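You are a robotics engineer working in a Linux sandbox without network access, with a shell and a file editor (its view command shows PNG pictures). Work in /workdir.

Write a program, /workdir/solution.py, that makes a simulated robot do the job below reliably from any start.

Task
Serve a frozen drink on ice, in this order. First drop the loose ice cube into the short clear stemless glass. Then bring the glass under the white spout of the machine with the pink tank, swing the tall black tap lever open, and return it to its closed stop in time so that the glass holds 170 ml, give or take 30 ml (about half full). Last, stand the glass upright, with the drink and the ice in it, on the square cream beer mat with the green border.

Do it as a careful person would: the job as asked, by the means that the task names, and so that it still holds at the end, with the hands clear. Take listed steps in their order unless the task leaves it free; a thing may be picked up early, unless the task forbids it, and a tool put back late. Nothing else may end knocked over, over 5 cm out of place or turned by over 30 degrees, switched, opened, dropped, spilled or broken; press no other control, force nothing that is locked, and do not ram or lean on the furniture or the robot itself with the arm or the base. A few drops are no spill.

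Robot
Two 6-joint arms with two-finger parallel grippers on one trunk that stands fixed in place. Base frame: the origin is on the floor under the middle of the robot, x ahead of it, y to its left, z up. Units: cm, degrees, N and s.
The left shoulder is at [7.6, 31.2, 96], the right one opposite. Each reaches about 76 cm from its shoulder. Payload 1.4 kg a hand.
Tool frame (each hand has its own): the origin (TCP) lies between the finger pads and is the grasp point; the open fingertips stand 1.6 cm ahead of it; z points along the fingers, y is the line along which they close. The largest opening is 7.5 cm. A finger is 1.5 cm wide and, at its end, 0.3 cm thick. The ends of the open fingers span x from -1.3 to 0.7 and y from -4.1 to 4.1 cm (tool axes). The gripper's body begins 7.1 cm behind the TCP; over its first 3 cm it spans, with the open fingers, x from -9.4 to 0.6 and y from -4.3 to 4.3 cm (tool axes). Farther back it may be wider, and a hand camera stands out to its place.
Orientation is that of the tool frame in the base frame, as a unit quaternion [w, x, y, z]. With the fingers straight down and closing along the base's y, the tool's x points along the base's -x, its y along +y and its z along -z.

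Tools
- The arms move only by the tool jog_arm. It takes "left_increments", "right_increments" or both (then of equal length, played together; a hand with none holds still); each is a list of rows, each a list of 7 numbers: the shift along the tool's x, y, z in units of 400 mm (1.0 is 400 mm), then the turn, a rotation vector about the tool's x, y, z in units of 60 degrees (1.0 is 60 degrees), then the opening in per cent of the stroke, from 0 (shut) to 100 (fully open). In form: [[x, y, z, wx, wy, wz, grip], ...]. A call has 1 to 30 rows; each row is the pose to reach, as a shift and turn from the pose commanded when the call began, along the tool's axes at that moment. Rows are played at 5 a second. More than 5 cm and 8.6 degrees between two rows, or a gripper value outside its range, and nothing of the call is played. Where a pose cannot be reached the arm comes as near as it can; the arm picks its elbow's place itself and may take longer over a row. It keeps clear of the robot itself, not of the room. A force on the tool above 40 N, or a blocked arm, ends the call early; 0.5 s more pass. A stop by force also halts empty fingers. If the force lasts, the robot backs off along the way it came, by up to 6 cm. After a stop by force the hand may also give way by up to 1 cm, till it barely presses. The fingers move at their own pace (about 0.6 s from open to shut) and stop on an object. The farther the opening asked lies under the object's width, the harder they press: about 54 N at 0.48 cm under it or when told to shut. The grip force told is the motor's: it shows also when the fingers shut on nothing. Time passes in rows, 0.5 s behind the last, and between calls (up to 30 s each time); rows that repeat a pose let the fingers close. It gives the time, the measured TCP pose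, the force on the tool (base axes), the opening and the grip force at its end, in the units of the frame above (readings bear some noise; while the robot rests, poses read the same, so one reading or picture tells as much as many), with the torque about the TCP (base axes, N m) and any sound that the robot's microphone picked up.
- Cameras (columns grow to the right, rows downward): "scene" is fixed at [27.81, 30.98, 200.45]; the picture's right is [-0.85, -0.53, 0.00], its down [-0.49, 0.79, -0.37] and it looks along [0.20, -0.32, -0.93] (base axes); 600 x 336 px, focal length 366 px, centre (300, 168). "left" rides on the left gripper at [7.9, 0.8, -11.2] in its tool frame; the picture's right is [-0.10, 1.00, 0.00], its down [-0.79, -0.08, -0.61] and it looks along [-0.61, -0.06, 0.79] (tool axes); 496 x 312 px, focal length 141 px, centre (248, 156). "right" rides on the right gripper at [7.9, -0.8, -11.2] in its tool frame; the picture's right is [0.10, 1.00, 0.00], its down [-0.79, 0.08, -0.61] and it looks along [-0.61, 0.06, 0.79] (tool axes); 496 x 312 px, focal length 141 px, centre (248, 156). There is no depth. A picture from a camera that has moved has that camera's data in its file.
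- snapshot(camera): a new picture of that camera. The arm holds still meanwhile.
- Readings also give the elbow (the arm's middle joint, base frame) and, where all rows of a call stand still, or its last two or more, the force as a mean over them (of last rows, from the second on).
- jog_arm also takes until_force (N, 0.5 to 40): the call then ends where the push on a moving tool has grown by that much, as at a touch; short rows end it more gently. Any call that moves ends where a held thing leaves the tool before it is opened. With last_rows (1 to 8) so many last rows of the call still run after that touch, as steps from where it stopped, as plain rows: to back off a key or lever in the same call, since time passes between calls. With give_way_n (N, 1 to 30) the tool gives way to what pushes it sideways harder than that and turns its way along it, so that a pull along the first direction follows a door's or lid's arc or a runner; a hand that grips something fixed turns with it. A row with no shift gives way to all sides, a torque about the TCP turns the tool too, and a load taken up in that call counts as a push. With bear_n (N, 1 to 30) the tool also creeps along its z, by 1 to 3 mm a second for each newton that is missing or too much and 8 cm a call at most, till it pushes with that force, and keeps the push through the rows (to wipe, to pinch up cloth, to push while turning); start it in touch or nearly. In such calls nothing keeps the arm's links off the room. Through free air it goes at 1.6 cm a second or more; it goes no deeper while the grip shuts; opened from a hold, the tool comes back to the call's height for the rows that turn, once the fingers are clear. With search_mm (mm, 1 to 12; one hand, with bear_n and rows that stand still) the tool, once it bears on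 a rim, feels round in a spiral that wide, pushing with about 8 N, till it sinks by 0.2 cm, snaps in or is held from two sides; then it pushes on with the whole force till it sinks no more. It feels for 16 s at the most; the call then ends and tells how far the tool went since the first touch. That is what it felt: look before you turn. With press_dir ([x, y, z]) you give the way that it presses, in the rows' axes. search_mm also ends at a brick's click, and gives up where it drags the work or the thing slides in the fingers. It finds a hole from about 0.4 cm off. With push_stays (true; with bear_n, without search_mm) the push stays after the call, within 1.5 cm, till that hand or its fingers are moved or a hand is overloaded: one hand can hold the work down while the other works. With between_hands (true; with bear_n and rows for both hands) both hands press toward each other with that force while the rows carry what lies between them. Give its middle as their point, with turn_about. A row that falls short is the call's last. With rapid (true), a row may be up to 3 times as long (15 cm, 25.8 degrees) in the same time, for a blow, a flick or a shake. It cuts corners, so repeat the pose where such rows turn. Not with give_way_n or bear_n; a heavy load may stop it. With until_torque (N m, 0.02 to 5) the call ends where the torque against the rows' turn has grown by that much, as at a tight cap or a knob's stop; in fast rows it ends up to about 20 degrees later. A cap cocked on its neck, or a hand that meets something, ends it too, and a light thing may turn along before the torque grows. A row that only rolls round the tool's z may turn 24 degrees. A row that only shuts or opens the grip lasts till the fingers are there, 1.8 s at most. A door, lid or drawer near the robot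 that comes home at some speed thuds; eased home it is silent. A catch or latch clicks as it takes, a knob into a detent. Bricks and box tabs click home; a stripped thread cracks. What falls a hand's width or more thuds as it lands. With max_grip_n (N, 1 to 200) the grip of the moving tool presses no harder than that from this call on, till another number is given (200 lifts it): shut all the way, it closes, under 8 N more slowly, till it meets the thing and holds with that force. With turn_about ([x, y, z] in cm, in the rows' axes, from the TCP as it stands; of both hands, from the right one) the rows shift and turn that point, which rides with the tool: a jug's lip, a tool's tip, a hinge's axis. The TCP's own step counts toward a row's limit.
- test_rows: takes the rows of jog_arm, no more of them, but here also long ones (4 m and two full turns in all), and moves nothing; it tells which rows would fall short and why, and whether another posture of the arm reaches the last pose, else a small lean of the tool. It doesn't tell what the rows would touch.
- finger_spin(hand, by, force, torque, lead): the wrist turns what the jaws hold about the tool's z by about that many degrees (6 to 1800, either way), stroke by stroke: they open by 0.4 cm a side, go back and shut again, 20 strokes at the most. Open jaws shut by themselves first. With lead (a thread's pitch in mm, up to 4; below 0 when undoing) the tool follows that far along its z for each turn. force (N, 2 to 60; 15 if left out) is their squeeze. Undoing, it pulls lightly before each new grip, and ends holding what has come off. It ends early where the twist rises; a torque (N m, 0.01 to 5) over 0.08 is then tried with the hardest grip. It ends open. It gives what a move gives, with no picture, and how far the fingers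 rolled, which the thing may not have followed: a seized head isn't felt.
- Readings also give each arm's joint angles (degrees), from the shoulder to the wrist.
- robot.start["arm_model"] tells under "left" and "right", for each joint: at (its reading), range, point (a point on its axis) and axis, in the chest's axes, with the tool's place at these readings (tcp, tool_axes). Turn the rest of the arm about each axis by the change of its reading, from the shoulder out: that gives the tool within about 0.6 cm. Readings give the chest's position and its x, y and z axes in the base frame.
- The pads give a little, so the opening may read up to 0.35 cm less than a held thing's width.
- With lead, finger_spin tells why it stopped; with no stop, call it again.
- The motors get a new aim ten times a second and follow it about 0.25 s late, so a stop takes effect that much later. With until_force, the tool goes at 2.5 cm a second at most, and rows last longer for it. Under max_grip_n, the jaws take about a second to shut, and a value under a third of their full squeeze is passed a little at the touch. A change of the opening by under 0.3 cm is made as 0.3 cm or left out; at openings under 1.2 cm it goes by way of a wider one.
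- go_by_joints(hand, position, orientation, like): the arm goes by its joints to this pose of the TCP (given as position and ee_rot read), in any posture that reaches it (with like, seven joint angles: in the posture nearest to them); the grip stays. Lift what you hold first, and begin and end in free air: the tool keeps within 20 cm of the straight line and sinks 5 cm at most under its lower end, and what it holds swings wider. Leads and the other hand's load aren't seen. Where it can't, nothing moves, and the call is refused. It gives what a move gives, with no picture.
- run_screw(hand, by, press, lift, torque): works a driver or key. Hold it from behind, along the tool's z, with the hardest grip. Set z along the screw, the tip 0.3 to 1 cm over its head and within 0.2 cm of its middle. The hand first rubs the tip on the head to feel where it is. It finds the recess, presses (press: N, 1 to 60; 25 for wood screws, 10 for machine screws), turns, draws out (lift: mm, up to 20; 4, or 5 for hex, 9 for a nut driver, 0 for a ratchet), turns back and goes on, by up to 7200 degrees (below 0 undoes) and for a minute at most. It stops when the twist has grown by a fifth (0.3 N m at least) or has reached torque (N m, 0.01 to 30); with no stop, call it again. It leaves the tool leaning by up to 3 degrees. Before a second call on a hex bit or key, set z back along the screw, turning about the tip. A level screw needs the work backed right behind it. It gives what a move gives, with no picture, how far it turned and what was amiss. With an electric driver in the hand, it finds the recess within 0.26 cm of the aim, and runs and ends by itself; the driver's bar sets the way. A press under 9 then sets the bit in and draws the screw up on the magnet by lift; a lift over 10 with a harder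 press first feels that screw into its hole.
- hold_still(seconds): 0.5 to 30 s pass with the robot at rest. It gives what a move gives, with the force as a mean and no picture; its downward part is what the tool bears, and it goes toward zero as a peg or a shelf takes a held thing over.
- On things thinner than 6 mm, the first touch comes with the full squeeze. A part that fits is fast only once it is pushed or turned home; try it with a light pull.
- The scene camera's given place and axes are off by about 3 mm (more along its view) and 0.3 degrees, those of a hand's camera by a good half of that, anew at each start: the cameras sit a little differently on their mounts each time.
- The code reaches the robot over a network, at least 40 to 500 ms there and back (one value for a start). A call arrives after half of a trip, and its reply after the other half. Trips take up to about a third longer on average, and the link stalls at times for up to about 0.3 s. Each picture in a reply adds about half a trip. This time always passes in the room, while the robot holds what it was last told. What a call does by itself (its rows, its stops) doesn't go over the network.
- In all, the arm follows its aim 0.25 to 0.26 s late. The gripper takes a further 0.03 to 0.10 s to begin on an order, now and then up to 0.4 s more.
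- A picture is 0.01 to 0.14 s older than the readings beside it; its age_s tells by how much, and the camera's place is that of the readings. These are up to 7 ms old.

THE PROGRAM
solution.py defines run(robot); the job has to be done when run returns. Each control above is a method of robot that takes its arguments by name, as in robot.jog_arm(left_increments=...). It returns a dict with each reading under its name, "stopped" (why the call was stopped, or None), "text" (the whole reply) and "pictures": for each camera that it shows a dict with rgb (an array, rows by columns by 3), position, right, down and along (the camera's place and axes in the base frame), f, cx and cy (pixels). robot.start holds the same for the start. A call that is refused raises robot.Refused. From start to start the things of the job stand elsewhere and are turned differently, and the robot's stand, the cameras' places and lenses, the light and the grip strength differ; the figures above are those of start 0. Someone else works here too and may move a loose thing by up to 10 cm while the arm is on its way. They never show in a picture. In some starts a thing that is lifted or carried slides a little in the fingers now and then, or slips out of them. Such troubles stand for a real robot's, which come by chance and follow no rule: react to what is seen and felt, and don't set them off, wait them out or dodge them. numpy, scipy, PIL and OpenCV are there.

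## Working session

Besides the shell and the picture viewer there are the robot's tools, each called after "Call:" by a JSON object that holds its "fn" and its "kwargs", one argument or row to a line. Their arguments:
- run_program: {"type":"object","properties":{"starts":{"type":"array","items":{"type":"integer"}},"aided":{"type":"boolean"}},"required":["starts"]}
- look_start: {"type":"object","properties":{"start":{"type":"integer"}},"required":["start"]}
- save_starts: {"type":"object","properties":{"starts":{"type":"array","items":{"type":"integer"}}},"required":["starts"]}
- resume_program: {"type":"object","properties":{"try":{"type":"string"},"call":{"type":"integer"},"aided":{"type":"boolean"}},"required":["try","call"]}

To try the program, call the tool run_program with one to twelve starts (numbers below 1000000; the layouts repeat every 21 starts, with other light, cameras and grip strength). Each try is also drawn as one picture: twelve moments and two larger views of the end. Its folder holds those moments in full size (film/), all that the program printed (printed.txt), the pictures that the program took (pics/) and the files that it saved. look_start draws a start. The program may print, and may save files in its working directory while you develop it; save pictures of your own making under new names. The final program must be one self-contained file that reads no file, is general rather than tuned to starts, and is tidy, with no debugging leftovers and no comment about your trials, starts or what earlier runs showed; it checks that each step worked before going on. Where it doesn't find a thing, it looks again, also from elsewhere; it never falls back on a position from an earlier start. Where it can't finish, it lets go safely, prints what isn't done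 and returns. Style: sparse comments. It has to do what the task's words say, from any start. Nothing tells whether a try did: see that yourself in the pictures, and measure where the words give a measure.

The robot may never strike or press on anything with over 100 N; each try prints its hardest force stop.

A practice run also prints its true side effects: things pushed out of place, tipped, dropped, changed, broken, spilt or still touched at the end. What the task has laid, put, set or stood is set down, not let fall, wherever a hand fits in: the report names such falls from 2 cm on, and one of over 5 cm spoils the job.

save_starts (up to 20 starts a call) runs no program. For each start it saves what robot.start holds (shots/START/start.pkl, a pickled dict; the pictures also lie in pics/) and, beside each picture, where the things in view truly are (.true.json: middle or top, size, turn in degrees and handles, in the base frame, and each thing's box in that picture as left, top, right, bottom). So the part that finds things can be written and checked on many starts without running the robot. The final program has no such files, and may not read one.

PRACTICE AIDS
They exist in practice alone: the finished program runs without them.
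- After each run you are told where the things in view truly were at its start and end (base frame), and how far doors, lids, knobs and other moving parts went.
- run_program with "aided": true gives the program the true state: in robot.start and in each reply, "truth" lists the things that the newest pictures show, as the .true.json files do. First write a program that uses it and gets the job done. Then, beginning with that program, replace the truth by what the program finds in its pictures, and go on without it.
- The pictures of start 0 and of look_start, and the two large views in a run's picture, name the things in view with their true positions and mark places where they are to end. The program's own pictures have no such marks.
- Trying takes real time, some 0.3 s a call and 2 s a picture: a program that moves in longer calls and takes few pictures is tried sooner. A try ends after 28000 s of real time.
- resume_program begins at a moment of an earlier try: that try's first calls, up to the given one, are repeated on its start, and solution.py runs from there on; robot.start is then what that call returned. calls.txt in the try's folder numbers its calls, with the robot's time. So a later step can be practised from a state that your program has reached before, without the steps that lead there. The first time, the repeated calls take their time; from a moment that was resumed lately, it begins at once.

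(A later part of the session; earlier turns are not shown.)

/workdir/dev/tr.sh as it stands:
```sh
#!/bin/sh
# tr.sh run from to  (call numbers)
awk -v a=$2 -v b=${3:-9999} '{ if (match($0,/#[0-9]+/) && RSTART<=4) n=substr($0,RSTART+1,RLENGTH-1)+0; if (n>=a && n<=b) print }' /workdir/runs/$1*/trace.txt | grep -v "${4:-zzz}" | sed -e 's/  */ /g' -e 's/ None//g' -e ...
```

```bash
cd /workdir && cat dev/a_see.py
```

```text
"""Serve a frozen drink on ice: cube into the glass, fill it at the tap, stand it on the beer mat.

Things are found by laying their outlines on the pictures. Units: cm, degrees, N, s, ml.
"""
import cv2
import numpy as np
from scipy.interpolate import PchipInterpolator
from scipy.spatial.transform import Rotation

COUNTER = 90.0
EDGE = 46.0
TRAY = 3.0
ICE = 2.4
MAT = 9.4
GLASS_HEIGHT = 9.2
GLASS_RADIUS = PchipInterpolator([0, 0.6, 1.5, 2.5, 3.5, 5, 6.5, 8, 9.2],
                                 [2.05, 2.55, 3.17, 3.56, 3.78, 3.77, 3.54, 3.25, 3.08])
DRINK_RADIUS = PchipInterpolator([0.4, 1.2, 2.2, 3.1, 4, 5, 6, 9.2], [1.74, 2.54, 3.48, 3.67, 3.8, 3.65, 3.48, 2.95])
SERVING = 170.0
UP = np.array([0.0, 0.0, 1.0])

# The machine, from the point of the counter under its spout.
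PIVOT = np.array([-2.5, 0.0, 31.0])
HANDLE = np.array([-2.8, 0.0, 39.5])
TRAY_HALF = np.array([6.0, 9.0])
KEEP_OFF = np.array([  # x, y, radius, and how far ahead of its grasp point a hand can meet it
    [0, 0, 1.8, 1.5], [4.3, 7.5, 1, 1.5], [2.5, 10.5, 0, -7], *[[x, 11.5, 0, 1.5] for x in (6, 10, 14, 18)],
    [-7, 74, 3.7, 4]])
MACHINE_EDGES = [  # two ends and the darker side
    *[edge for s in (-1, 1) for edge in (
        ([-3.3, 1.4 * s, 31.5], [-3.3, 1.4 * s, 41.3], [0, -s, 0]),
        ([0, 1.8 * s, 25.5], [0, 1.8 * s, 30.5], [0, s, 0]),
        ([6, 3.4 * s, 12.6], [6, 3.4 * s, 14.4], [0, -s, 0]),
        ([6, -3.1, 13.5 + 1.15 * s], [6, 3.1, 13.5 + 1.15 * s], [0, 0, -s]),
        ([6, 11.5 * s, 5], [6, 11.5 * s, 25], [0, s, 0]),
        ([6, 4 * s, 26.6], [6, 10.5 * s, 26.6], [0, 0, 1]))],
    ([-3.5, -1.1, 41.6], [-3.5, 1.1, 41.6], [0, 0, -1]),
    ([-3.5, -1.1, 31.0], [-3.5, 1.1, 31.0], [0, 0, 1])]


# Geometry

def unit(v):
    return v / (np.linalg.norm(v, axis=-1, keepdims=True) + 1e-9)


def toward(heading):
    a = np.radians(heading)
    return np.stack([np.cos(a), np.sin(a), 0 * a], -1)


def heading_of(v):
    return np.degrees(np.arctan2(v[..., 1], v[..., 0]))


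def apart(a, b):
    return np.linalg.norm(a[..., :2] - b[..., :2], axis=-1)


def span(half, step):
    n = round(half / step)
    return np.arange(-n, n + 1) * step


def grid(*axes):
    return np.stack(np.meshgrid(*axes, indexing='ij'), -1).reshape(-1, len(axes)).astype(float)


def turn(degrees):
    return Rotation.from_rotvec(degrees, degrees=True).as_matrix()


def degrees_of(matrix):
    return Rotation.from_matrix(matrix).as_rotvec(degrees=True)


def facing(heading, pitch):
    """Tool axes for fingers that point along the heading, pitched down, and close level."""
    z = toward(heading) * np.cos(np.radians(pitch)) - UP * np.sin(np.radians(pitch))
    y = toward(heading + 90.0)
    return np.stack([np.cross(y, z), y, z], 1)


def volume(level):
    """The drink in the glass when it stands this high with the cube afloat."""
    z = np.linspace(0.3, max(level, 0.3), 60)
    return max(np.mean(np.pi * GLASS_RADIUS(z) ** 2) * (z[-1] - z[0]) - ICE ** 3, 0.0)


# Pictures

class View:
    """A picture with its camera's place and axes."""

    def __init__(self, picture):
        self.rgb = picture['rgb'].astype(np.float32)
        self.eye = np.array(picture['position'], float)
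        self.axes = np.array([picture['right'], picture['down'], picture['along']], float)
        self.f = picture['f']
        self.centre = np.array([picture['cx'], picture['cy']]) - 0.5

    def project(self, points):
        d = (points - self.eye) @ self.axes.T
        return self.centre + self.f * d[..., :2] / np.maximum(d[..., 2:], 0.01)

    def sample(self, image, points):
        uv = np.clip(self.project(points), -9, 9999).astype(np.float32)
        return cv2.remap(image, uv[..., 0], uv[..., 1], cv2.INTER_LINEAR)

    def around(self, image, places, radius, count=12):
        """The image on a circle about each place, square to the line of sight."""
        sight = unit(places - self.eye)[:, None]
        across = unit(np.cross(UP, sight))
        a = np.linspace(0, 2 * np.pi, count, endpoint=False)[:, None]
        return self.sample(image, places[:, None] + radius * (across * np.cos(a) + np.cross(sight, across) * np.sin(a)))

    def at_height(self, pose, height):
        """The pose, slid along the line of sight to this height."""
        return np.r_[self.eye + (pose[:3] - self.eye) * (height - self.eye[2]) / (pose[2] - self.eye[2]), pose[3:]]

    def match(self, field, outline, poses):
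        """How well the outline lies on the field's edges, for each pose."""
        image, fold = field
        scores = []
        for i in range(0, len(poses), 3000):
            points, normals, weights = outline(self.eye, poses[i:i + 3000])
            n = normals @ self.axes[0] + 1j * (normals @ self.axes[1])
            n = (n / (abs(n) + 1e-9))[..., None] ** fold
            seen = self.sample(image, points)
            weights = np.atleast_3d(weights)
            fit = (seen[..., 0::2] * n.real + seen[..., 1::2] * n.imag) * weights
            scores.append(fit.sum((1, 2)) / weights.sum((1, 2)))
        return np.concatenate(scores)

    def refine(self, field, outline, pose, stages, middle=0.0):
        """Grid searches about the pose; a stage gives (half, step) along the sight, across, up and in yaw."""
        sight = unit(pose[:3] + UP * middle - self.eye)
        across = unit(np.cross(UP, sight))
        basis = np.eye(len(pose))
        basis[:3, :3] = sight, across, np.cross(sight, across)
        for stage in stages:
            poses = pose + grid(*[span(*s) for s in stage]) @ basis
            scores = self.match(field, outline, poses)
            pose = poses[scores.argmax()]
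        return scores.max(), pose

    def line_planes(self):
        """Normals and lengths of the straight lines in a hand's picture, without the gripper's own."""
        grey = np.sqrt(self.rgb.mean(2))
        grey = np.clip(grey / np.percentile(grey, 98) * 240, 0, 255).astype(np.uint8)
        grey = cv2.resize(grey, None, fx=2, fy=2, interpolation=cv2.INTER_CUBIC)
        lines = cv2.createLineSegmentDetector(cv2.LSD_REFINE_STD, 0.6, 0.6, 1.0).detect(grey)[0]
        ends = (np.zeros((0, 2, 2)) if lines is None else lines.reshape(-1, 2, 2)) / 2 - 0.25 - self.centre
        length = np.linalg.norm(ends[:, 0] - ends[:, 1], axis=1)
        u, v = ends.mean(1).T
        keep = (length > 12) & ((abs(u) > 118) | (v < np.maximum(abs(u) - 55, 0) - 26))
        rays = ends[keep] / self.f @ self.axes[:2] + self.axes[2]
        return unit(np.cross(rays[:, 0], rays[:, 1])), length[keep]


def blur(image, sigma):
    return cv2.GaussianBlur(image, (0, 0), sigma)


def step_field(image, floor):
    """Edges, pointing to the darker side; a slope of `floor` a pixel counts half."""
    image = blur(image, 0.8)
    slope = -np.dstack([cv2.Sobel(image, -1, 1, 0), cv2.Sobel(image, -1, 0, 1)]) / 8
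    return slope / (np.linalg.norm(slope, axis=2, keepdims=True) + floor), 1


def line_field(view):
    """Faint dark lines and faint bright lines; clutter and hard edges count little."""
    grey = blur(np.sqrt(view.rgb.mean(2) + 4), 0.9)
    x, y, xx, yy, xy = (cv2.Sobel(grey, -1, *order) for order in ((1, 0), (0, 1), (2, 0), (0, 2), (1, 1)))
    size = np.hypot(xx - yy, 2 * xy)
    faint = 6 * np.percentile(size, 30) + 1e-3
    gain = 2 * faint / (faint ** 2 + 0.5 * size ** 2 + blur(size ** 2, 3) + 0.3 * (x * x + y * y))
    lines = np.dstack([(xx - yy) * gain, 2 * xy * gain])
    dark = np.clip((xx + yy) / (size + 1e-6), -1, 1)[..., None]
    return np.dstack([lines * np.maximum(dark, 0), lines * np.minimum(dark, 0)]).astype(np.float32), 2


def pinkness(view):
    r, g, _ = (view.rgb + 1).transpose(2, 0, 1)
    return r - g * np.median((r / g)[::4, ::4])


# Outlines: points, the normals that they show in the picture, and weights

def yawed(points, poses):
    c, s = np.cos(np.radians(poses[:, 3:4])), np.sin(np.radians(poses[:, 3:4]))
    x, y, z = points.T
    return np.stack([c * x - s * y, s * x + c * y, z + 0 * c], -1)


def cube_outline(eye, poses):
    faces = [(a * np.eye(3)[i], b * np.eye(3)[i - 1]) for i in range(3) for a in (-1, 1) for b in (-1, 1)]
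    a, b = np.repeat(np.array(faces), 3, 0).transpose(1, 0, 2)
    along = np.cross(a, b)
    rounded = ICE / 2 - 0.13
    points = poses[:, None, :3] + yawed((a + b) * rounded + along * np.tile([-0.7, 0, 0.7], 12)[:, None], poses)
    sight = unit(points - eye)
    a, b, along = (yawed(v, poses) for v in (a, b, along))
    normals = np.cross(sight, along)
    normals *= np.sign((normals * (a + b)).sum(-1, keepdims=True))
    outermost = (sight * a).sum(-1) * (sight * b).sum(-1) < 0
    return points, normals, outermost * np.linalg.norm(normals, axis=-1)


def mat_outline(eye, poses):
    out = np.repeat(toward(np.arange(4) * 90.0), 9, 0)
    along = np.cross(UP, out)
    glare = 0.002 * np.linalg.norm(poses[0, :3] - eye)
    points = poses[:, None, :3] + yawed(out * (MAT / 2 + glare) + along * np.tile(span(4, 1), 4)[:, None], poses)
    return points, np.cross(points - eye, yawed(along, poses)), np.ones(points.shape[:2])


def wall_outline(eye, poses, radius, z):
    r, slope = radius(z), radius(z, 1)
    d = eye - poses
    cos = (r - slope * (z - d[:, 2:])) / np.hypot(d[:, :1], d[:, 1:2])
    sides = []
    for side in (1, -1):
        out = toward(heading_of(d)[:, None] + side * np.degrees(np.arccos(np.clip(cos, -1, 1))))
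        wall = out * r[:, None] + UP * z[:, None]
        length = np.minimum(np.linalg.norm(np.gradient(wall, axis=1), axis=2), 1.5)
        sides.append((wall + poses[:, None], out - UP * slope[:, None], length * (abs(cos) < 1) + 1e-6))
    return [np.concatenate(part, 1) for part in zip(*sides)]


def glass_outline(eye, poses):
    heights = np.r_[np.linspace(0.15, 1.5, 6), np.linspace(1.9, 9.0, 20)]
    points, normals, weights = wall_outline(eye, poses, GLASS_RADIUS, heights)
    parts = [(points, normals, weights[..., None] * [1, 0])]
    out = toward(np.arange(0, 360, 10.0))
    for radius, height, weight in ((3.08, GLASS_HEIGHT - 0.05, 0.18), (2.05, 0.35, 0.05)):
        ring = poses[:, None] + out * radius + UP * height
        parts.append((ring, np.cross(ring - eye, np.cross(UP, out)), np.full((len(poses), len(out), 2), weight)))
    return [np.concatenate(part, 1) for part in zip(*parts)]


def drink_outline(level):
    heights = np.linspace(1.0, max(level - 0.5, 2.4), 18)
    return lambda eye, poses: wall_outline(eye, poses, DRINK_RADIUS, heights)


def machine_outline(eye, poses):
    start, end, darker = (np.repeat(np.array(part, float), 8, 0) for part in zip(*MACHINE_EDGES))
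    points = poses[:, None] + start + (end - start) * np.tile(np.linspace(0, 1, 8), len(MACHINE_EDGES))[:, None]
    normals = np.cross(points - eye, end - start)
    normals *= np.sign((normals * darker).sum(-1, keepdims=True))
    return points, normals, np.tile(np.linalg.norm(end - start, axis=1) ** 0.5, (len(poses), 1))


# Finders: each gives its candidates as (score, pose), the best first

def counter_grid(step, height, near, radius):
    if near is None:
        return grid(np.arange(EDGE - 1, EDGE + 32, step), np.arange(-40, 52, step), [height])
    return grid(near[0] + span(radius, step), near[1] + span(radius, step), [height])


def peaks(places, scores, count, gap):
    scores = scores.copy()
    for _ in range(count):
        best = scores.argmax()
        if np.isfinite(scores[best]):
            yield places[best]
            scores[apart(places, places[best]) < gap] = -np.inf


def ranked(found):
    return sorted(found, key=lambda candidate: -candidate[0])


def find_ice(view, near=None, radius=12.0, floor=COUNTER):
    r, g, b = np.log(view.rgb + 10).transpose(2, 0, 1)
    icy = b + blur(b - r, 0.8)
    smooth, red, field = blur(icy, 1.0), blur(r - g, 0.8), step_field(icy, 0.02)
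    places = counter_grid(0.35, floor + ICE / 2, near, radius)
    inside = np.hstack([view.around(smooth, places, 0.85, 8), view.around(smooth, places, 0.3, 4)])
    outside = view.around(smooth, places, 2.4, 16)
    contrast = np.percentile(inside, 20, 1) - np.percentile(outside, 75, 1)
    contrast[(outside == 0).sum(1) > 3] = -np.inf
    found = []
    for place in peaks(places, contrast, 6, 2.5):
        score, pose = view.refine(field, cube_outline, np.r_[place, 0], [
            [(1.5, 1.5), (0.6, 0.15), (0.6, 0.15), (45, 9)], [(1.6, 0.2), (0.1, 0.05), (0.1, 0.05), (9, 3)]])
        centre = pose[None, :3]
        spot = max(view.around(red, centre, size).max() for size in (0.2, 0.5, 0.8))
        if spot - np.median(view.around(red, centre, 2.4)) < 0.1:
            found.append((score, pose))
    return ranked(found)


def find_mat(view, near=None, radius=12.0):
    r, g, _ = view.rgb.transpose(2, 0, 1)
    places = counter_grid(0.7, COUNTER + 0.15, near, radius)
    smooth, out = blur(g, 1.0), toward(np.arange(0, 360, 22.5))
    inside = view.sample(smooth, places[:, None] + np.vstack([out * 2.8, out[::2] * 1.4]))
    outside = view.sample(smooth, places[:, None] + out * 7.4)
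    field = step_field(g, 0.045 * np.percentile(g, 99))
    found = []
    for place in peaks(places, np.mean(inside, 1) - np.percentile(outside, 60, 1), 3, 4):
        score, pose = view.refine(field, mat_outline, np.r_[place, 0], [
            [(3, 1), (1.5, 0.3), (1.2, 0.2), (45, 6)], [(1.8, 0.3), (0.3, 0.1), (0.3, 0.1), (4, 2)],
            [(0.4, 0.1), (0.08, 0.04), (0.08, 0.04), (1, 0.5)]])
        if abs(pose[2] - COUNTER) < 2.5:
            found.append((score, pose))
    return ranked(found)


def find_glass(view, near=None, radius=12.0, floor=COUNTER):
    field = line_field(view)
    places = counter_grid(0.35, floor, near, radius)

    def evidence(score, pose):
        return score * np.sqrt(view.f / np.maximum((pose + 4 * UP - view.eye) @ view.axes[2], 8))

    found = []
    for place in peaks(places, evidence(view.match(field, glass_outline, places), places), 5, 1.5):
        score, pose = view.refine(field, glass_outline, place, [
            [(1.6, 0.4), (0.45, 0.15), (0.75, 0.15)], [(0.5, 0.1), (0.12, 0.04), (0.15, 0.05)]], 4)
        found.append((evidence(score, pose), pose))
    return ranked(found)


def drink_level(view, base):
    """Fits a plane to the drink's top, for it sloshes under the tap."""
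    z, u = np.arange(1.0, GLASS_HEIGHT, 0.04), span(0.88, 0.055)
    across = unit(np.cross(UP, base - view.eye))
    pink = view.sample(pinkness(view), base + (DRINK_RADIUS(z)[:, None] * u)[..., None] * across + UP * z[:, None, None])
    body = np.percentile(np.median(pink, 1), 90)
    if body < 15:
        return 0.0
    top = ((pink > 0.5 * body) * z[:, None]).max(0)
    tilts = grid(span(1.5, 0.05), np.arange(0, 1.6, 0.04))
    rest = top - tilts @ [u, np.sqrt(1 - u * u)]
    levels = np.median(rest, 1)
    return levels[np.minimum(abs(rest - levels[:, None]), 0.3).sum(1).argmin()]


def fit_drink(view, base, level, reach):
    """The filled glass near a given place: score and place."""
    return view.refine(step_field(pinkness(view), 4.0), drink_outline(level), base, [
        [(3 * reach, reach / 2), (reach, reach / 6), (reach, reach / 6)], [(0.6, 0.1), (0.15, 0.05), (0.2, 0.05)]], 3)


def find_drink(view, near=None, radius=12.0, floor=COUNTER):
    pink = blur(pinkness(view), 1.0)
    places = counter_grid(0.5, floor, near, radius)
    inside = np.percentile(view.around(pink, places + 3 * UP, 2.0), 25, 1)
    outside = np.percentile(view.around(pink, places + 3 * UP, 5.0), 60, 1)
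    return ranked(fit_drink(view, place, 5.5, 0.9) for place in peaks(places, inside - outside, 3, 3))


def find_machine(view, near=None, radius=1.0):
    field = step_field(np.log(view.rgb[..., 1] + 20), 0.04)
    if near is None:
        places = grid(EDGE + 16 + span(3, 1), np.arange(-50, 0, 0.25), COUNTER + span(1.2, 0.3))
    else:
        places = near + grid(span(radius, 0.5), span(radius, 0.2), span(radius, 0.2))
    place = places[view.match(field, machine_outline, places).argmax()]
    return [view.refine(field, machine_outline, place, [[(0.8, 0.1), (0.25, 0.05), (0.25, 0.05)]], 25)]
```

Call:
{"fn": "run_program", "kwargs": {
  "starts": [1,2],
  "aided": true
}}

```text
start 1: the program ran to its end; ended at 338 s after 184 calls; force stops 0; side effects: none; picture: runs/016_start1/film.png
truly, at the start (base frame, cm): ice cube middle [64.6, 20.6, 91.2], turned -109.0 degrees; juice glass middle [69.3, -12.5, 94.6], turned -59.0 degrees; beer mat middle [60.4, 3.4, 90.1], turned -115.0 degrees; finished riesling bottle middle [55.0, 40.0, 105.1], turned -90.0 degrees; wine valve stopper middle [62.1, 28.0, 91.5], turned 90.0 degrees; wine valve stopper middle [72.1, 28.0, 91.5], turned 90.0 degrees; tongs middle [55.5, 60.3, 91.5], turned 100.0 degrees; frozen drink machine stir switch middle [66.3, -26.5, 109.4], turned to -20.0 degrees (shut -20.0, open 20.0); frozen drink machine chill switch middle [66.3, -41.5, 109.4], turned to -20.0 degrees (shut -20.0, open 20.0); lid middle [55.0, 40.0, 119.5], turned -90.0 degrees; frozen drink tap middle [59.2, -34.0, 126.5], turned to -0.0 degrees (shut 0.0, open 35.0); mixer cabinet left door middle [48.9, 23.7, 47.0], turned to 0.0 degrees (shut 0.0, open 100.0); mixer cabinet right door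 middle [48.9, -18.7, 47.0], turned to 0.0 degrees (shut 0.0, open 100.0)
truly, at the end (base frame, cm): juice glass middle [61.4, 3.7, 94.8], turned -41.0 degrees; beer mat middle [60.6, 3.5, 90.1], turned -115.0 degrees; lid middle [55.0, 40.0, 119.5], turned -90.0 degrees; finished riesling bottle middle [55.0, 40.0, 105.1], turned -90.0 degrees; frozen drink tap middle [59.2, -34.0, 126.5], turned to -0.0 degrees (shut 0.0, open 35.0); frozen drink machine stir switch middle [66.3, -26.5, 109.4], turned to -20.0 degrees (shut -20.0, open 20.0); frozen drink machine chill switch middle [66.3, -41.5, 109.4], turned to -20.0 degrees (shut -20.0, open 20.0); wine valve stopper middle [62.1, 28.0, 91.5], turned 90.0 degrees; wine valve stopper middle [72.1, 28.0, 91.5], turned 90.0 degrees
truly, parts that move: frozen drink machine stir switch turns from -20 (shut) to 20 (open) degrees: -20 at the start, -20 to -20 on the way, -20 at the end; frozen drink machine chill switch turns from -20 (shut) to 20 (open) degrees: -20 at the start, -20 to -20 on the way, -20 at the end; frozen drink tap turns from 0 (shut) to 35 (open) degrees: -0 at the start, -0 to 28.8 on the way, -0 at the end; mixer cabinet left door turns from 0 (shut) to 100 (open) degrees: 0 at the start, 0 to 0 on the way, 0 at the end; mixer cabinet right door turns from 0 (shut) to 100 (open) degrees: 0 at the start, 0 to 0 on the way, 0 at the end; wine dispenser red wine button slides from 0 (shut) to 3 (open) mm: -0 at the start, -0 to -0 on the way, -0 at the end; soda carbonator head slides from 0 (shut) to 40 (open) mm: 1.2 at the start, 1.2 to 1.2 on the way, 1.2 at the end; wine vacuum pump head slides from 0 (shut) to 40 (open) mm: 0.2 at the start, 0.2 to 0.2 on the way, 0.2 at the end
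Served about 147 ml on ice.

start 2: the program ran to its end; ended at 355 s after 178 calls; force stops 0; side effects: none; picture: runs/016_start2/film.png
truly, at the start (base frame, cm): ice cube middle [50.9, 15.0, 91.2], turned 158.0 degrees; juice glass middle [49.6, -3.6, 94.6], turned -113.0 degrees; beer mat middle [60.9, 14.2, 90.1], turned 58.0 degrees; wine valve stopper middle [48.4, 33.0, 91.5], turned 90.0 degrees; finished riesling bottle middle [55.0, 45.0, 105.1], turned -90.0 degrees; frozen drink machine stir switch middle [66.3, -21.5, 109.4], turned to -20.0 degrees (shut -20.0, open 20.0); lid middle [55.0, 45.0, 119.5], turned -90.0 degrees; tongs middle [55.5, 65.3, 91.5], turned 100.0 degrees; mixer cabinet left door middle [48.9, 28.7, 47.0], turned to 0.0 degrees (shut 0.0, open 100.0); frozen drink tap middle [59.2, -29.0, 126.5], turned to -0.0 degrees (shut 0.0, open 35.0)
truly, at the end (base frame, cm): juice glass middle [61.5, 13.8, 94.8], turned -100.0 degrees; beer mat middle [61.0, 14.2, 90.1], turned 58.0 degrees; wine valve stopper middle [48.4, 33.0, 91.5], turned 90.0 degrees; finished riesling bottle middle [55.0, 45.0, 105.1], turned -90.0 degrees; lid middle [55.0, 45.0, 119.5], turned -90.0 degrees; frozen drink tap middle [59.2, -29.0, 126.5], turned to -0.0 degrees (shut 0.0, open 35.0); wine valve stopper middle [58.4, 33.0, 91.5], turned 90.0 degrees; frozen drink machine chill switch middle [66.3, -36.5, 109.4], turned to -20.0 degrees (shut -20.0, open 20.0); frozen drink machine stir switch middle [66.3, -21.5, 109.4], turned to -20.0 degrees (shut -20.0, open 20.0); wine dispenser red wine button middle [67.3, -55.5, 113.8], slid to -0.0 (shut 0.0, open 0.3); glass froster frost button middle [74.4,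 41.0, 115.2], slid to -0.0 (shut 0.0, open 0.3)
truly, parts that move: frozen drink machine stir switch turns from -20 (shut) to 20 (open) degrees: -20 at the start, -20 to -20 on the way, -20 at the end; mixer cabinet left door turns from 0 (shut) to 100 (open) degrees: 0 at the start, 0 to 0 on the way, 0 at the end; frozen drink tap turns from 0 (shut) to 35 (open) degrees: -0 at the start, -0 to 30.8 on the way, -0 at the end; glass froster frost button slides from 0 (shut) to 3 (open) mm: -0 at the start, -0 to -0 on the way, -0 at the end; frozen drink machine chill switch turns from -20 (shut) to 20 (open) degrees: -20 at the start, -20 to -20 on the way, -20 at the end; soda carbonator head slides from 0 (shut) to 40 (open) mm: 1.2 at the start, 1.2 to 1.2 on the way, 1.2 at the end; wine dispenser red wine button slides from 0 (shut) to 3 (open) mm: -0 at the start, -0 to -0 on the way, -0 at the end; wine dispenser size dial turns from 0 (shut) to 120 (open) degrees: 60 at the start, 60 to 60 on the way, 60 at the end
Served about 170 ml on ice.
```

```bash
cd /workdir && grep -n "gauge\|swing\|PRINT\|STOPPED\|SOUND" runs/016_start1/trace.txt | cut -c1-170; echo; grep -n "gauge\|swing\|PRINT\|STOPPED\|SOUND" runs/016_start2/trace.txt | cut -c1-170; grep "TRUE cube" runs/016_start1/trace.txt | tail -3;  grep "TRUE cube" runs/016_start2/trace.txt | tail -3
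```

```text
168:      look l twist [-0.1  2.9 -0.4] rise -1.18 gauge<fill
169:      gauge [ 60.46 -33.18  93.21] 0 ml level 0.00 true 67
172:#115 t222 r [ 53.6 -33.9 128.1] [ -0.5 -34.9  -0.1] trim [ 0.2  0.  -0.3  0.   0.5 -0.4] w 2.98 F [4.8, -1.2, 3.1] swing<pour<fill
175:#116 t224 r [ 57.4 -34.  129.2] [-0.6 -9.8 -0.2] trim [ 0.2  0.  -0.3  0.   0.5 -0.4] w 2.98 F [-2.9, -0.2, -0.4] swing<pour<fill
179:      look l twist [-0.1  2.9 -0.4] rise -1.18 gauge<pour<fill
180:      gauge [ 59.41 -32.69  93.89] 70 ml level 2.95 true 79
184:      look l twist [-0.1  2.9 -0.4] rise -1.18 gauge<pour<fill
185:      gauge [ 59.55 -32.88  93.8 ] 79 ml level 3.17 true 87
189:      look l twist [-0.1  2.9 -0.4] rise -1.18 gauge<pour<fill
190:      gauge [ 59.77 -33.07  93.71] 89 ml level 3.38 true 100
194:      look l twist [-0.1  2.9 -0.4] rise -1.18 gauge<pour<fill
195:      gauge [ 60.04 -33.41  93.59] 120 ml level 4.08 true 104
199:      look l twist [-0.1  2.9 -0.4] rise -1.18 gauge<pour<fill
200:      gauge [ 59.93 -33.26  93.67] 115 ml level 3.98 true 112
204:      look l twist [-0.1  2.9 -0.4] rise -1.18 gauge<pour<fill
205:      gauge [ 59.99 -33.34  93.65] 121 ml level 4.10 true 116
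209:      look l twist [-0.1  2.9 -0.4] rise -1.18 gauge<pour<fill
210:      gauge [ 59.99 -33.34  93.65] 135 ml level 4.41 true 125
214:      look l twist [-0.1  2.9 -0.4] rise -1.18 gauge<pour<fill
215:      gauge [ 60.01 -33.37  93.6 ] 122 ml level 4.12 true 129
219:      look l twist [-0.1  2.9 -0.4] rise -1.18 gauge<pour<fill
220:      gauge [ 60.11 -33.49  93.57] 216 ml level 6.30 true 137
223:#135 t241 r [ 58.7 -34.  129.2] [-0.3  7.3 -0.1] trim [ 0.2  0.  -0.3  0.   0.5 -0.4] w 2.98 F [-9.1, 0.5, -0.2] swing<pour<fill
227:      look l twist [-0.1  2.9 -0.4] rise -1.18 gauge<fill
228:      gauge [ 59.59 -32.84  93.76] 151 ml level 4.77 true 146
230:#138 t247 r [ 57.5 -34.  129.3] [-0.5 -8.8 -0.2] trim [ 0.2  0.  -0.3  0.   0.5 -0.4] w 2.98 F [4.5, 0.2, 4.9] swing<pour<fill
233:      look l twist [-0.1  2.9 -0.4] rise -1.18 gauge<pour<fill
234:      gauge [ 59.5  -32.73  93.83] 140 ml level 4.53 true 150
237:      look l twist [-0.1  2.9 -0.4] rise -1.18 gauge<pour<fill
238:      gauge [ 59.59 -32.85  93.81] 163 ml level 5.04 true 158
241:#143 t252 r [ 58.7 -33.9 129.2] [-0.2  7.5 -0.1] trim [ 0.2  0.  -0.3  0.   0.5 -0.4] w 2.98 F [-7.3, 0.5, 0.3] swing<pour<fill
243:      look l twist [-0.1  2.9 -0.4] rise -1.18 gauge<fill
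244:      gauge [ 59.53 -32.77  93.82] 159 ml level 4.96 true 162
248:      look l twist [-0.1  2.9 -0.4] rise -1.18 gauge<fill
249:      gauge [ 59.5  -32.74  93.88] 147 ml level 4.69 true 162
311:PRINT Served about 147 ml on ice.

132:      look l twist [ 0.6 -1.3 -0.8] rise 0.99 gauge<fill
133:      gauge [ 62.16 -28.71  93.05] 0 ml level 0.00 true 67
136:#89 t185 r [ 54.4 -29.  128.2] [  0.  -35.2   0.1] trim [ 0.2 -0.1 -0.1 -0.1  0.4  0. ] w 2.98 F [5.3, -0.3, 4.5] swing<pour<fill
139:#90 t186 r [ 58.2 -29.  129.5] [-0.  -9.8  0.1] trim [ 0.2 -0.1 -0.1 -0.1  0.4  0. ] w 2.98 F [-2.2, -0.3, -0.2] swing<pour<fill
144:      look l twist [ 0.6 -1.3 -0.8] rise 0.99 gauge<pour<fill
145:      gauge [ 62.8  -28.52  93.81] 89 ml level 3.40 true 96
149:      look l twist [ 0.6 -1.3 -0.8] rise 0.99 gauge<pour<fill
150:      gauge [ 62.71 -28.42  93.89] 97 ml level 3.58 true 104
154:      look l twist [ 0.6 -1.3 -0.8] rise 0.99 gauge<pour<fill
155:      gauge [ 62.91 -28.63  93.84] 116 ml level 4.00 true 112
159:      look l twist [ 0.6 -1.3 -0.8] rise 0.99 gauge<pour<fill
160:      gauge [ 62.81 -28.52  93.86] 126 ml level 4.21 true 125
163:      look l twist [ 0.6 -1.3 -0.8] rise 0.99 gauge<pour<fill
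164:      gauge [ 62.91 -28.63  93.84] 137 ml level 4.46 true 133
168:      look l twist [ 0.6 -1.3 -0.8] rise 0.99 gauge<pour<fill
169:      gauge [ 62.84 -28.56  93.86] 132 ml level 4.36 true 141
173:      look l twist [ 0.6 -1.3 -0.8] rise 0.99 gauge<pour<fill
174:      gauge [ 62.91 -28.63  93.79] 151 ml level 4.78 true 154
178:      look l twist [ 0.6 -1.3 -0.8] rise 0.99 gauge<pour<fill
179:      gauge [ 63.01 -28.66  93.78] 162 ml level 5.03 true 162
182:#107 t206 r [ 59.2 -29.  129.5] [-0.2  7.5  0. ] trim [ 0.2 -0.1 -0.1 -0.1  0.4  0. ] w 2.98 F [-9.6, 0.4, -0.2] swing<pour<fill
184:      look l twist [ 0.6 -1.3 -0.8] rise 0.99 gauge<fill
185:      gauge [ 62.6  -28.23  93.87] 175 ml level 5.32 true 175
189:      look l twist [ 0.6 -1.3 -0.8] rise 0.99 gauge<fill
190:      gauge [ 62.54 -28.24  93.93] 170 ml level 5.20 true 175
298:PRINT Served about 170 ml on ice.
      TRUE cube [61.8, 5.2, 94.2] 174 None
      TRUE cube [61.8, 5.2, 94.2] 178 None
      TRUE cube [61.8, 5.1, 94.2] 178 None
      TRUE cube [61.6, 14.5, 94.5] 178 None
      TRUE cube [61.6, 14.5, 94.5] 177 None
      TRUE cube [61.6, 14.5, 94.4] 178 None
```

View /workdir/runs/016_start1/film.png

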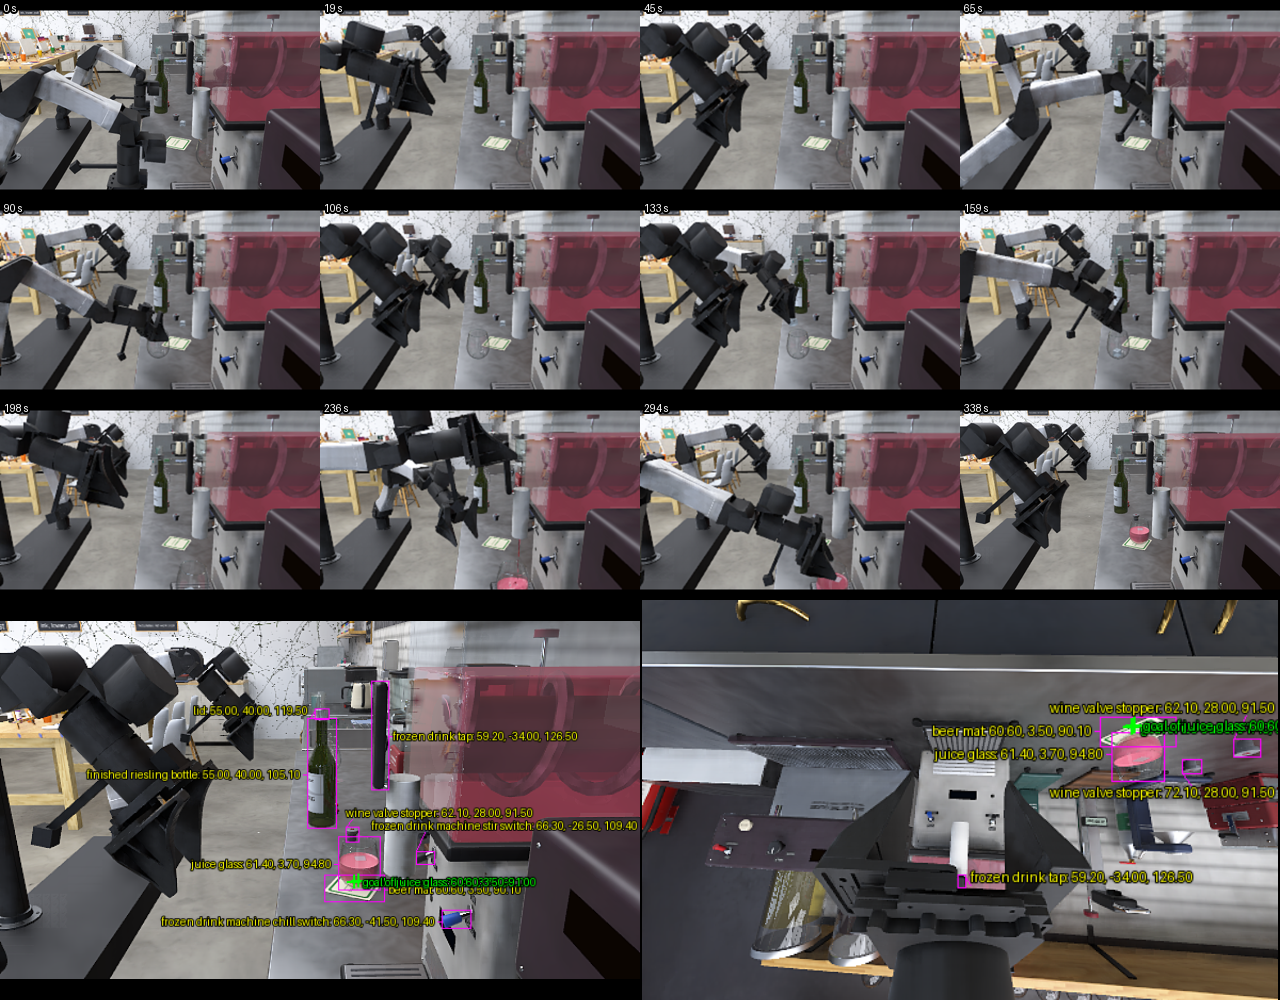

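```bash
cd /workdir && cat dev/v.py dev/lev.py dev/sheet.py; dev/tr.sh 016_start1 0 112 'TRUE cube\|snap\| look ' | head -120
```

```text
import pickle,sys,cv2,numpy as np
sys.path.insert(0,'/workdir')
import importlib.util
def load():
    src=open('/workdir/dev/a_see.py').read()+open('/workdir/dev/b_act.py').read()
    import types; m=types.ModuleType('S'); exec(compile(src,'S','exec'),m.__dict__); return m
S=load()
np.set_printoptions(precision=2,suppress=True,linewidth=200)
def views(run):
    import glob
    return pickle.load(open(glob.glob(f'/workdir/runs/{run}*/views.pkl')[0],'rb'))
def crop(v,x0,x1,y0,y1,k=4,gamma=1.0,grid=10,marks=()):
    im=v['pic']['rgb'][...,::-1]
    im=(255*(im/255.)**gamma).astype(np.uint8)
    im=cv2.resize(im[y0:y1,x0:x1],None,fx=k,fy=k,interpolation=cv2.INTER_CUBIC)
    if grid:
        for x in range((x0//grid+1)*grid,x1,grid):
            cv2.line(im,(int((x-x0+.5)*k),0),(int((x-x0+.5)*k),6),(0,255,255),1)
            if x%(2*grid)==0: cv2.putText(im,str(x),(int((x-x0+.5)*k)-12,18),0,0.4,(0,255,255),1)
        for y in range((y0//grid+1)*grid,y1,grid):
            cv2.line(im,(0,int((y-y0+.5)*k)),(6,int((y-y0+.5)*k)),(0,255,255),1)
            if y%(2*grid)==0: cv2.putText(im,str(y),(8,int((y-y0+.5)*k)+4),0,0.4,(0,255,255),1)
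    for u,w in marks: cv2.circle(im,(int((u-x0+.5)*k),int((w-y0+.5)*k)),2,(0,255,0),-1)
    return im
from v import *
import time
for r in sys.argv[1:]:
    G=[v for v in views(r) if v['who'].startswith('gauge')]
    base=np.array(G[0]['T']['glass'][0])-[0,0,4.6]; level=0; print(r,base)
    for v in G:
        W=S.View(v['pic']); t=time.process_time()
        b=base; l=max(level,3)
        for reach in (1.2,0.3):
            sc,b=S.fit_drink(W,b,l,reach); l=S.drink_level(W,b)
        zc=v['T']['cube'][0][2]-93
        if sc>0.45: base,level=b,l
        print('  %.2f'%sc,b,'level %.2f  ice+1.3 %.1f  diff %.2f | %.0f ml true %.0f  top %.2f (%.2fs)'%(l,zc+1.3,l-zc-1.3,S.volume(l),S.volume(zc+1.3),l+b[2]-93-zc-1.3,time.process_time()-t), v['T']['tap'][2])
import sys,cv2,glob,numpy as np
def sheet(files,out,cols=3,k=1.0):
    ims=[]
    for f in files:
        im=cv2.imread(f) if isinstance(f,str) else f
        if isinstance(f,str):
            if 'scene' not in f and 'film' not in f: im=im[::-1,::-1].copy()
        im=cv2.resize(im,None,fx=k,fy=k,interpolation=cv2.INTER_CUBIC)
        if isinstance(f,str): cv2.putText(im,f.split('/')[-1][:-4],(5,18),0,0.55,(0,255,255),2)
        ims.append(im)
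    H=max(i.shape[0] for i in ims); W=max(i.shape[1] for i in ims)
    ims=[cv2.copyMakeBorder(i,0,H-i.shape[0],0,W-i.shape[1],0) for i in ims]
    while len(ims)%cols: ims.append(np.zeros_like(ims[0]))
    cv2.imwrite(out,np.vstack([np.hstack(ims[i:i+cols]) for i in range(0,len(ims),cols)]))
if __name__=='__main__':
    sheet(sys.argv[4:],sys.argv[1],int(sys.argv[2]),float(sys.argv[3]))
 TRUE glass [69.3, -12.5, 94.6] 0
 TRUE mat [60.4, 3.4, 90.1] 0
 TRUE tap [59.2, -34.0, 126.5] -0.0
#1 t3 l [ 33. 29.8 103.5] [-0.3 72.8 0.1] w 7.5 F [-1.9, 0.3, -4.7] travel<unfold<survey
#2 t4 l [ 34. 29.8 106.4] [-0.4 66.8 -0. ] w 7.5 F [-1.0, 0.3, -3.4] travel<unfold<survey
#3 t6 l [ 36.7 33.4 110.8] [ 5.9 50.8 0.1] w 7.5 F [2.4, -1.2, 1.3] travel<park<unfold<survey
#6 t11 r [ 33.1 -29.9 103.5] [ 0.6 72.8 0.1] w 7.5 F [-1.9, 1.5, -4.4] travel<unfold<survey
#7 t12 r [ 33.9 -30. 106.6] [ 0.5 66.8 0. ] w 7.5 F [-2.9, 0.6, -4.6] travel<unfold<survey
#8 t14 r [ 36.9 -33.2 110.9] [-5.6 50.6 -0.1] w 7.5 F [3.1, 0.4, 2.1] travel<park<unfold<survey
#11 t18 r [ 39.9 -27.3 118. ] [ 4.8 20.5 0.1] w 7.5 F [2.7, 0.0, 4.3] travel<survey
 find_machine 0.50 [ 61.09 -33.61 90.55] (0.4s)
#14 t23 r [ 35.2 -22.4 117.6] [14.8 24.3 0.2] w 7.5 F [-0.7, -0.7, -3.7] travel<survey
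 find_machine 0.62 [ 60.76 -33.49 91.47] (0.4s)
#17 t28 r [ 36.8 -33.1 111. ] [-5.5 49.7 0.3] w 7.5 F [-2.0, 0.1, -2.7] travel<park<use<survey
#18 t31 l [ 42.3 16.9 114.8] [-19.3 45.5 0.1] w 7.5 F [-4.1, 1.7, -4.8] travel<survey
 find_mat 0.80 [ 59.82 3.21 91.35 -25. ] | 0.62 [ 62.28 1.83 90.04 -24.5 ] (0.5s)
#21 t36 l [ 37.2 33.2 111. ] [ 5.9 49.6 0.1] w 7.5 F [4.3, -1.7, 2.7] travel<park<use<locate<locate_glass
#22 t39 r [ 42.3 -16.8 114.9] [19.6 45. 0.1] w 7.5 F [-4.6, -1.2, -5.8] travel<locate<locate_glass
 find_glass 0.38 [ 69.05 -12.07 90.01] | 0.24 [ 76.62 -19.04 89.08] (1.1s)
#25 t45 r [ 37. -33.2 111.1] [-6.1 50.2 -0. ] w 7.5 F [-1.8, 1.0, -2.4] travel<park<use<locate<locate_ice
#26 t48 l [ 42.7 16.8 115.1] [-19.3 44.6 -0.2] w 7.5 F [-2.5, 1.0, -4.7] travel<locate<locate_ice
 find_ice 0.88 [ 64.68 20.2 90.64 -18. ] | 0.71 [ 72.22 -15.38 89.93 33. ] (0.6s)
#29 t51 l [ 42.6 16.8 115.1] [-19.7 44.8 -0. ] w 7.5 F [-4.5, 1.6, -7.0] travel<free_spot<move_aside
#32 t56 l [ 37. 33.2 111. ] [ 6. 49.8 0.1] w 7.5 F [1.1, -0.5, 2.9] travel<park<use<sight_glass<move_aside
#33 t59 r [ 49.8 -17.6 108. ] [15.5 40.3 0.2] w 7.5 F [-3.5, -0.3, -2.6] travel<come_to<sight_glass<move_aside
#34 t61 r [ 59.5 -15.1 108.3] [15.5 39.2 0.2] w 7.5 F [-7.6, -1.5, -4.9] travel<come_to<sight_glass<move_aside
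 find_glass 0.63 [ 68.82 -12.35 90.24] | 0.62 [ 68.92 -12.27 90.1 ] (0.4s)
#37 t65 r [ 67.3 -12.9 102.9] [15.5 36.4 0.1] w 7.5 F [-11.5, -2.8, -4.1] travel<come_to<hover<take_glass<move_aside
 refine 0.25 [ 69.07 -12.16 90.27]
#40 t70 r [ 69.1 -12.3 98.6] [15.7 21.9 -0. ] trim [ 0. 0. -0.5 0. 0. 0. ] w 7.5 F [6.9, 1.3, 0.5] reach<take_glass<move_aside
#41 t72 r [ 69. -12.3 99.3] [15.6 21.7 0. ] trim [-0.1 0.1 0.8 0.2 -0.8 0.1] w 7.5 F [-4.4, -0.7, -3.9] reach<take_glass<move_aside
#42 t73 r [ 69. -12.2 100. ] [16. 21. 0.1] trim [-0.1 0.2 1.4 0.4 -1.4 0.3] w 7.5 F [-3.3, -1.3, -2.3] reach<take_glass<move_aside
#43 t75 r [ 68.9 -12.2 98.1] [16. 19.1 0. ] trim [-0.1 0.2 -0.5 0.4 -1.4 0.3] w 7.5 F [-0.2, -0.7, 1.1] reach<take_glass<move_aside
 TRUE glass [69.3, -12.3, 94.6] 0
#44 t77 r [ 69. -12.2 98.2] [15.9 18.7 0. ] trim [-0.1 0.2 -0.5 0.4 -1.4 0.3] w 6.7 F [-1.5, -0.7, 0.7] grip<take_glass<move_aside
 TRUE glass [69.1, -12.3, 96.0] 2
#45 t79 r [ 68.9 -12.1 99.7] [16. 20.6 0. ] trim [-0.1 0.2 0.8 0.4 -1.4 0.3] w 6.7 F [-1.3, -1.0, -3.1] reach<carry<move_aside
 TRUE glass [57.1, -15.7, 97.1] 3
#46 t83 r [ 57. -15.6 100.6] [15.6 21.9 0.1] trim [0. 0. 0.9 0. 0. 0. ] w 6.7 F [4.0, 1.8, -0.2] reach<carry<move_aside
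 TRUE glass [53.0, -6.7, 96.4] 3
#47 t86 r [52.7 -6.1 99.9] [27. 21.5 0.1] trim [ 0. 0. -0.4 0. 0. 0. ] w 6.7 F [0.9, 0.1, -0.7] reach<carry<move_aside
 TRUE glass [52.9, -6.7, 96.3] 3
#48 t87 r [52.7 -6.2 99.8] [26.9 21.8 0. ] trim [0. 0. 0.4 0. 0. 0. ] w 6.7 F [-0.7, -0.4, -2.0] reach<carry<move_aside
 TRUE glass [52.9, -6.5, 94.9] 2
#49 t90 r [52.6 -6. 98.4] [27.1 20.6 0.1] w 6.7 F [-0.1, -0.1, 1.0] set_down<move_aside
 TRUE glass [53.0, -6.5, 94.6] 1
#50 t92 r [52.6 -5.9 98.1] [27.2 20.4 0.1] w 6.7 F [-0.8, -0.2, 0.7] set_down<move_aside
 TRUE glass [52.9, -6.5, 94.6] 0
#51 t93 r [52.6 -5.9 98.1] [27.2 20.4 0.1] w 7.5 F [-0.3, -0.6, -0.4] grip<set_down<move_aside
#52 t95 r [ 52.2 -6.2 100.6] [27.1 21.3 0.1] w 7.5 F [0.6, -0.7, -2.7] set_down<move_aside
#53 t97 r [ 47.5 -8.5 102.6] [27.1 20.2 0.1] w 7.5 F [4.6, 2.0, 0.6] set_down<move_aside
#54 t100 r [ 36.8 -33.1 110.9] [-5.9 49.8 0. ] w 7.5 F [-2.3, 2.1, -4.4] travel<park<use<sight_glass
#55 t105 l [ 44.4 0.5 107.8] [-37.2 40.4 0. ] w 7.5 F [-5.8, 4.3, -5.8] travel<come_to<sight_glass
 find_glass 0.72 [52.37 -7.14 89.98] | 0.72 [52.35 -7.16 89.96] (0.4s)
#58 t111 l [ 50. 22.3 103.3] [-9.7 53.2 0.1] w 4.99 F [-2.0, 0.2, -2.3] travel<come_to<take_ice
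#59 t112 l [ 54.4 21.7 103.4] [-9.5 53.2 -0. ] w 4.99 F [-7.8, 0.5, -4.9] travel<come_to<take_ice
 find_ice 0.89 [ 63.87 20.47 91.23 -21. ] | 0.34 [ 72.93 24.15 93. -42. ] (0.4s)
#62 t117 l [60.7 20.8 96.3] [-9.6 53.7 -0.1] trim [ 0. 0. -0.5 0. 0. 0. ] w 4.99 F [-7.9, 1.1, -2.1] reach<take_ice
 find_ice 0.89 [ 64.01 20.43 91.08 -21. ] | 0.52 [77.67 24.98 90.71 0. ] (0.4s)
#65 t122 l [63.1 20.5 92. ] [-9.7 54.1 -0.2] trim [ 0. 0. -0.5 0. 0. 0. ] w 4.99 F [-8.2, 0.8, -0.7] reach<take_ice
#66 t125 l [63.5 20.5 92. ] [-9.7 53.5 -0.1] trim [ 0. 0. -0.5 0. 0. 0. ] w 2.36 F [-1.0, 0.1, 0.7] grip<take_ice
#67 t127 l [62. 20.6 93.9] [-9.7 55.2 0. ] trim [ 0. 0. -0.5 0. 0. 0. ] w 2.36 F [1.8, -0.2, -1.6] take_ice
#68 t129 l [ 59.9 21.2 102.9] [-9.4 46.4 -0.1] w 2.36 F [2.4, -0.6, -1.2] travel<take_ice
#69 t133 l [ 49.8 -4.8 103.5] [-38.5 38.3 -0. ] w 2.36 F [2.0, -1.9, 0.9] travel<come_to<hover
#70 t134 l [ 51. -5.9 103.7] [-38.5 37.5 0. ] w 2.36 F [-7.9, 8.0, -6.0] travel<come_to<hover
 refine 0.34 [52.17 -7.16 90.14]
#73 t138 l [ 51.4 -6.4 101.5] [-38.6 44.4 0.2] trim [ 0. 0. -0.5 0. 0. 0. ] w 2.36 F [-2.2, 2.4, -1.2] reach
 TRUE glass [52.9, -6.6, 94.6] 0
#74 t140 l [ 51.4 -6.4 101.5] [-38.7 44.2 0.2] trim [ 0. 0. -0.5 0. 0. 0. ] w 4.25 F [0.2, 0.6, -0.1] grip
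#75 t141 l [ 50.4 -5.5 103.2] [-38.6 46.1 0.2] trim [ 0. 0. -0.5 0. 0. 0. ] w 4.25 F [-2.9, 2.0, -4.2] add_ice
#76 t143 l [ 44.6 -0.9 107.6] [-38.5 40.8 0.2] w 7.5 F [3.9, -3.6, 2.9] travel<come_to<sight_glass
 find_glass 0.70 [52.4 -7.11 90.11] | 0.68 [52.41 -7.1 90.03] (0.4s)
 find_ice 0.90 [ 52.18 -7.55 91.64 -36. ] | 0.58 [ 50.59 -6.28 91.85 -39. ] (0.3s)
#79 t150 l [ 36.9 33.2 110.7] [ 6.3 50. -0.1] w 7.5 F [1.9, -0.2, 0.0] travel<park<use<sight_glass
#80 t154 r [ 43.1 -11.9 107.7] [25.9 40.6 -0. ] w 7.5 F [-3.2, -1.6, -2.9] travel<come_to<sight_glass
 find_glass 0.79 [52.27 -6.13 90.15] | 0.78 [52.34 -6.08 90.06] (0.4s)
#83 t158 r [ 50.7 -7.2 102.2] [27. 37.6 -0.2] w 7.5 F [-6.9, -3.7, -2.7] travel<come_to<hover<take_glass
 refine 0.30 [52.24 -6.15 90.23]
#86 t163 r [52.4 -6.1 99.7] [27.2 20.9 -0.1] trim [ 0. 0. -0.5 0. 0. 0. ] w 7.5 F [2.1, 0.5, 2.7] reach<take_glass
#87 t164 r [52.3 -6.2 98. ] [27.2 20.5 -0.1] trim [ 0. 0. -0.4 0. 0. 0. ] w 7.5 F [-0.1, 0.1, 2.1] reach<take_glass
 TRUE glass [52.9, -6.5, 94.6] 0
#88 t166 r [52.3 -6.2 97.9] [27.1 20.6 0. ] trim [ 0. 0. -0.4 0. 0. 0. ] w 6.76 F [-1.0, -0.8, 2.1] grip<take_glass
 TRUE glass [52.8, -6.5, 96.1] 2
#89 t169 r [52.3 -6.1 99.6] [27.1 22.1 -0. ] trim [0. 0. 0.8 0. 0. 0. ] w 6.76 F [0.1, 0.0, -4.1] reach<carry
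 TRUE glass [56.9, -17.9, 96.9] 1
#90 t172 r [ 56.6 -18. 100.2] [13.8 21.4 0. ] trim [0. 0. 0.3 0. 0. 0. ] w 6.76 F [-1.7, -0.7, -0.3] reach<carry
 TRUE glass [57.3, -17.9, 99.2] 2
#91 t174 r [ 57. -17.8 102.6] [13.4 22.2 0.1] trim [0. 0. 0.8 0. 0. 0. ] w 6.76 F [-1.7, -1.3, -5.4] reach<carry
 TRUE glass [57.3, -32.5, 99.5] 1
#92 t178 r [ 57. -33. 102.9] [-3.3 22. -0.1] trim [0. 0. 0.3 0. 0. 0. ] w 6.76 F [2.9, -0.7, -0.5] reach<carry
 TRUE glass [60.7, -33.0, 99.8] 1
#93 t180 r [ 60.2 -33.4 103.2] [-3.3 20.8 -0.1] trim [ 0. 0. -0. 0. 0. 0.] w 6.76 F [-5.0, 0.6, -3.7] reach<carry
 TRUE glass [60.9, -33.0, 97.7] 1
#94 t183 r [ 60.4 -33.4 101. ] [-3.3 21. -0.1] w 6.76 F [-0.4, 0.5, -0.1] set_down
 TRUE glass [61.0, -33.0, 97.6] 0
#95 t184 r [ 60.5 -33.4 100.9] [-3.4 20.2 -0.2] w 6.76 F [0.0, 0.9, 0.9] set_down
#96 t186 r [ 60.4 -33.4 100.8] [-3.6 20.3 -0. ] w 7.5 F [0.8, -0.4, 1.9] grip<set_down
#97 t188 r [ 60. -33.4 103.3] [-3.6 21.2 -0. ] w 7.5 F [-3.8, 0.7, -2.9] set_down
#98 t190 r [ 54.8 -32.9 105.5] [-3.4 20.1 -0.1] w 7.5 F [4.6, -0.6, 0.6] set_down
#99 t191 r [ 48.4 -32.7 108.5] [-3.6 28.2 -0.1] w 7.5 F [1.1, -0.1, -1.9] travel<come_to<sight_glass
 find_glass 0.35 [ 60.46 -33.18 93.31] | 0.34 [ 60.58 -33.16 93.27] (0.4s)
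#102 t196 r [ 42.9 -33.6 113.7] [-0.4 24.6 0.3] w 7.5 F [1.0, 1.8, -2.1] travel<take_lever<fill
#103 t197 r [ 43.7 -33.5 119.9] [ 0.1 19.8 -0.1] w 7.5 F [-1.4, 1.2, -3.3] travel<take_lever<fill
 find_machine 0.75 [ 61.26 -34.04 89.95] (0.1s)
#106 t202 r [ 52.1 -34.2 129. ] [0.1 0.8 0.1] w 7.5 F [-3.4, 0.6, -6.1] travel<take_lever<fill
#107 t204 r [ 58.2 -34.1 130.3] [ 0.4 -0.6 -0. ] trim [0. 0. 0.5 0. 0. 0. ] w 7.5 F [-5.2, -0.3, -5.3] reach<take_lever<fill
#108 t205 r [ 58.4 -34. 129.6] [-0. 0.2 0.1] trim [ 0.2 0. -0.3 0. 0.5 -0.4] w 7.5 F [1.7, -0.4, 1.4] reach<take_lever<fill
#109 t210 r [ 58.5 -33.9 129.3] [-0.1 0.6 0.2] trim [ 0.2 0. -0.3 0. 0.5 -0.4] w 2.98 F [0.0, -0.9, 1.3] grip<take_lever<fill
#110 t215 l [ 39.2 -8.2 107.1] [-48.6 35.4 -0.1] w 7.5 F [-3.4, 3.2, -2.5] travel<fill
#111 t218 l [ 48.3 -18.9 103.5] [-49.2 27.6 0.1] w 7.5 F [0.8, -1.1, 0.9] travel<come_to<fill
```

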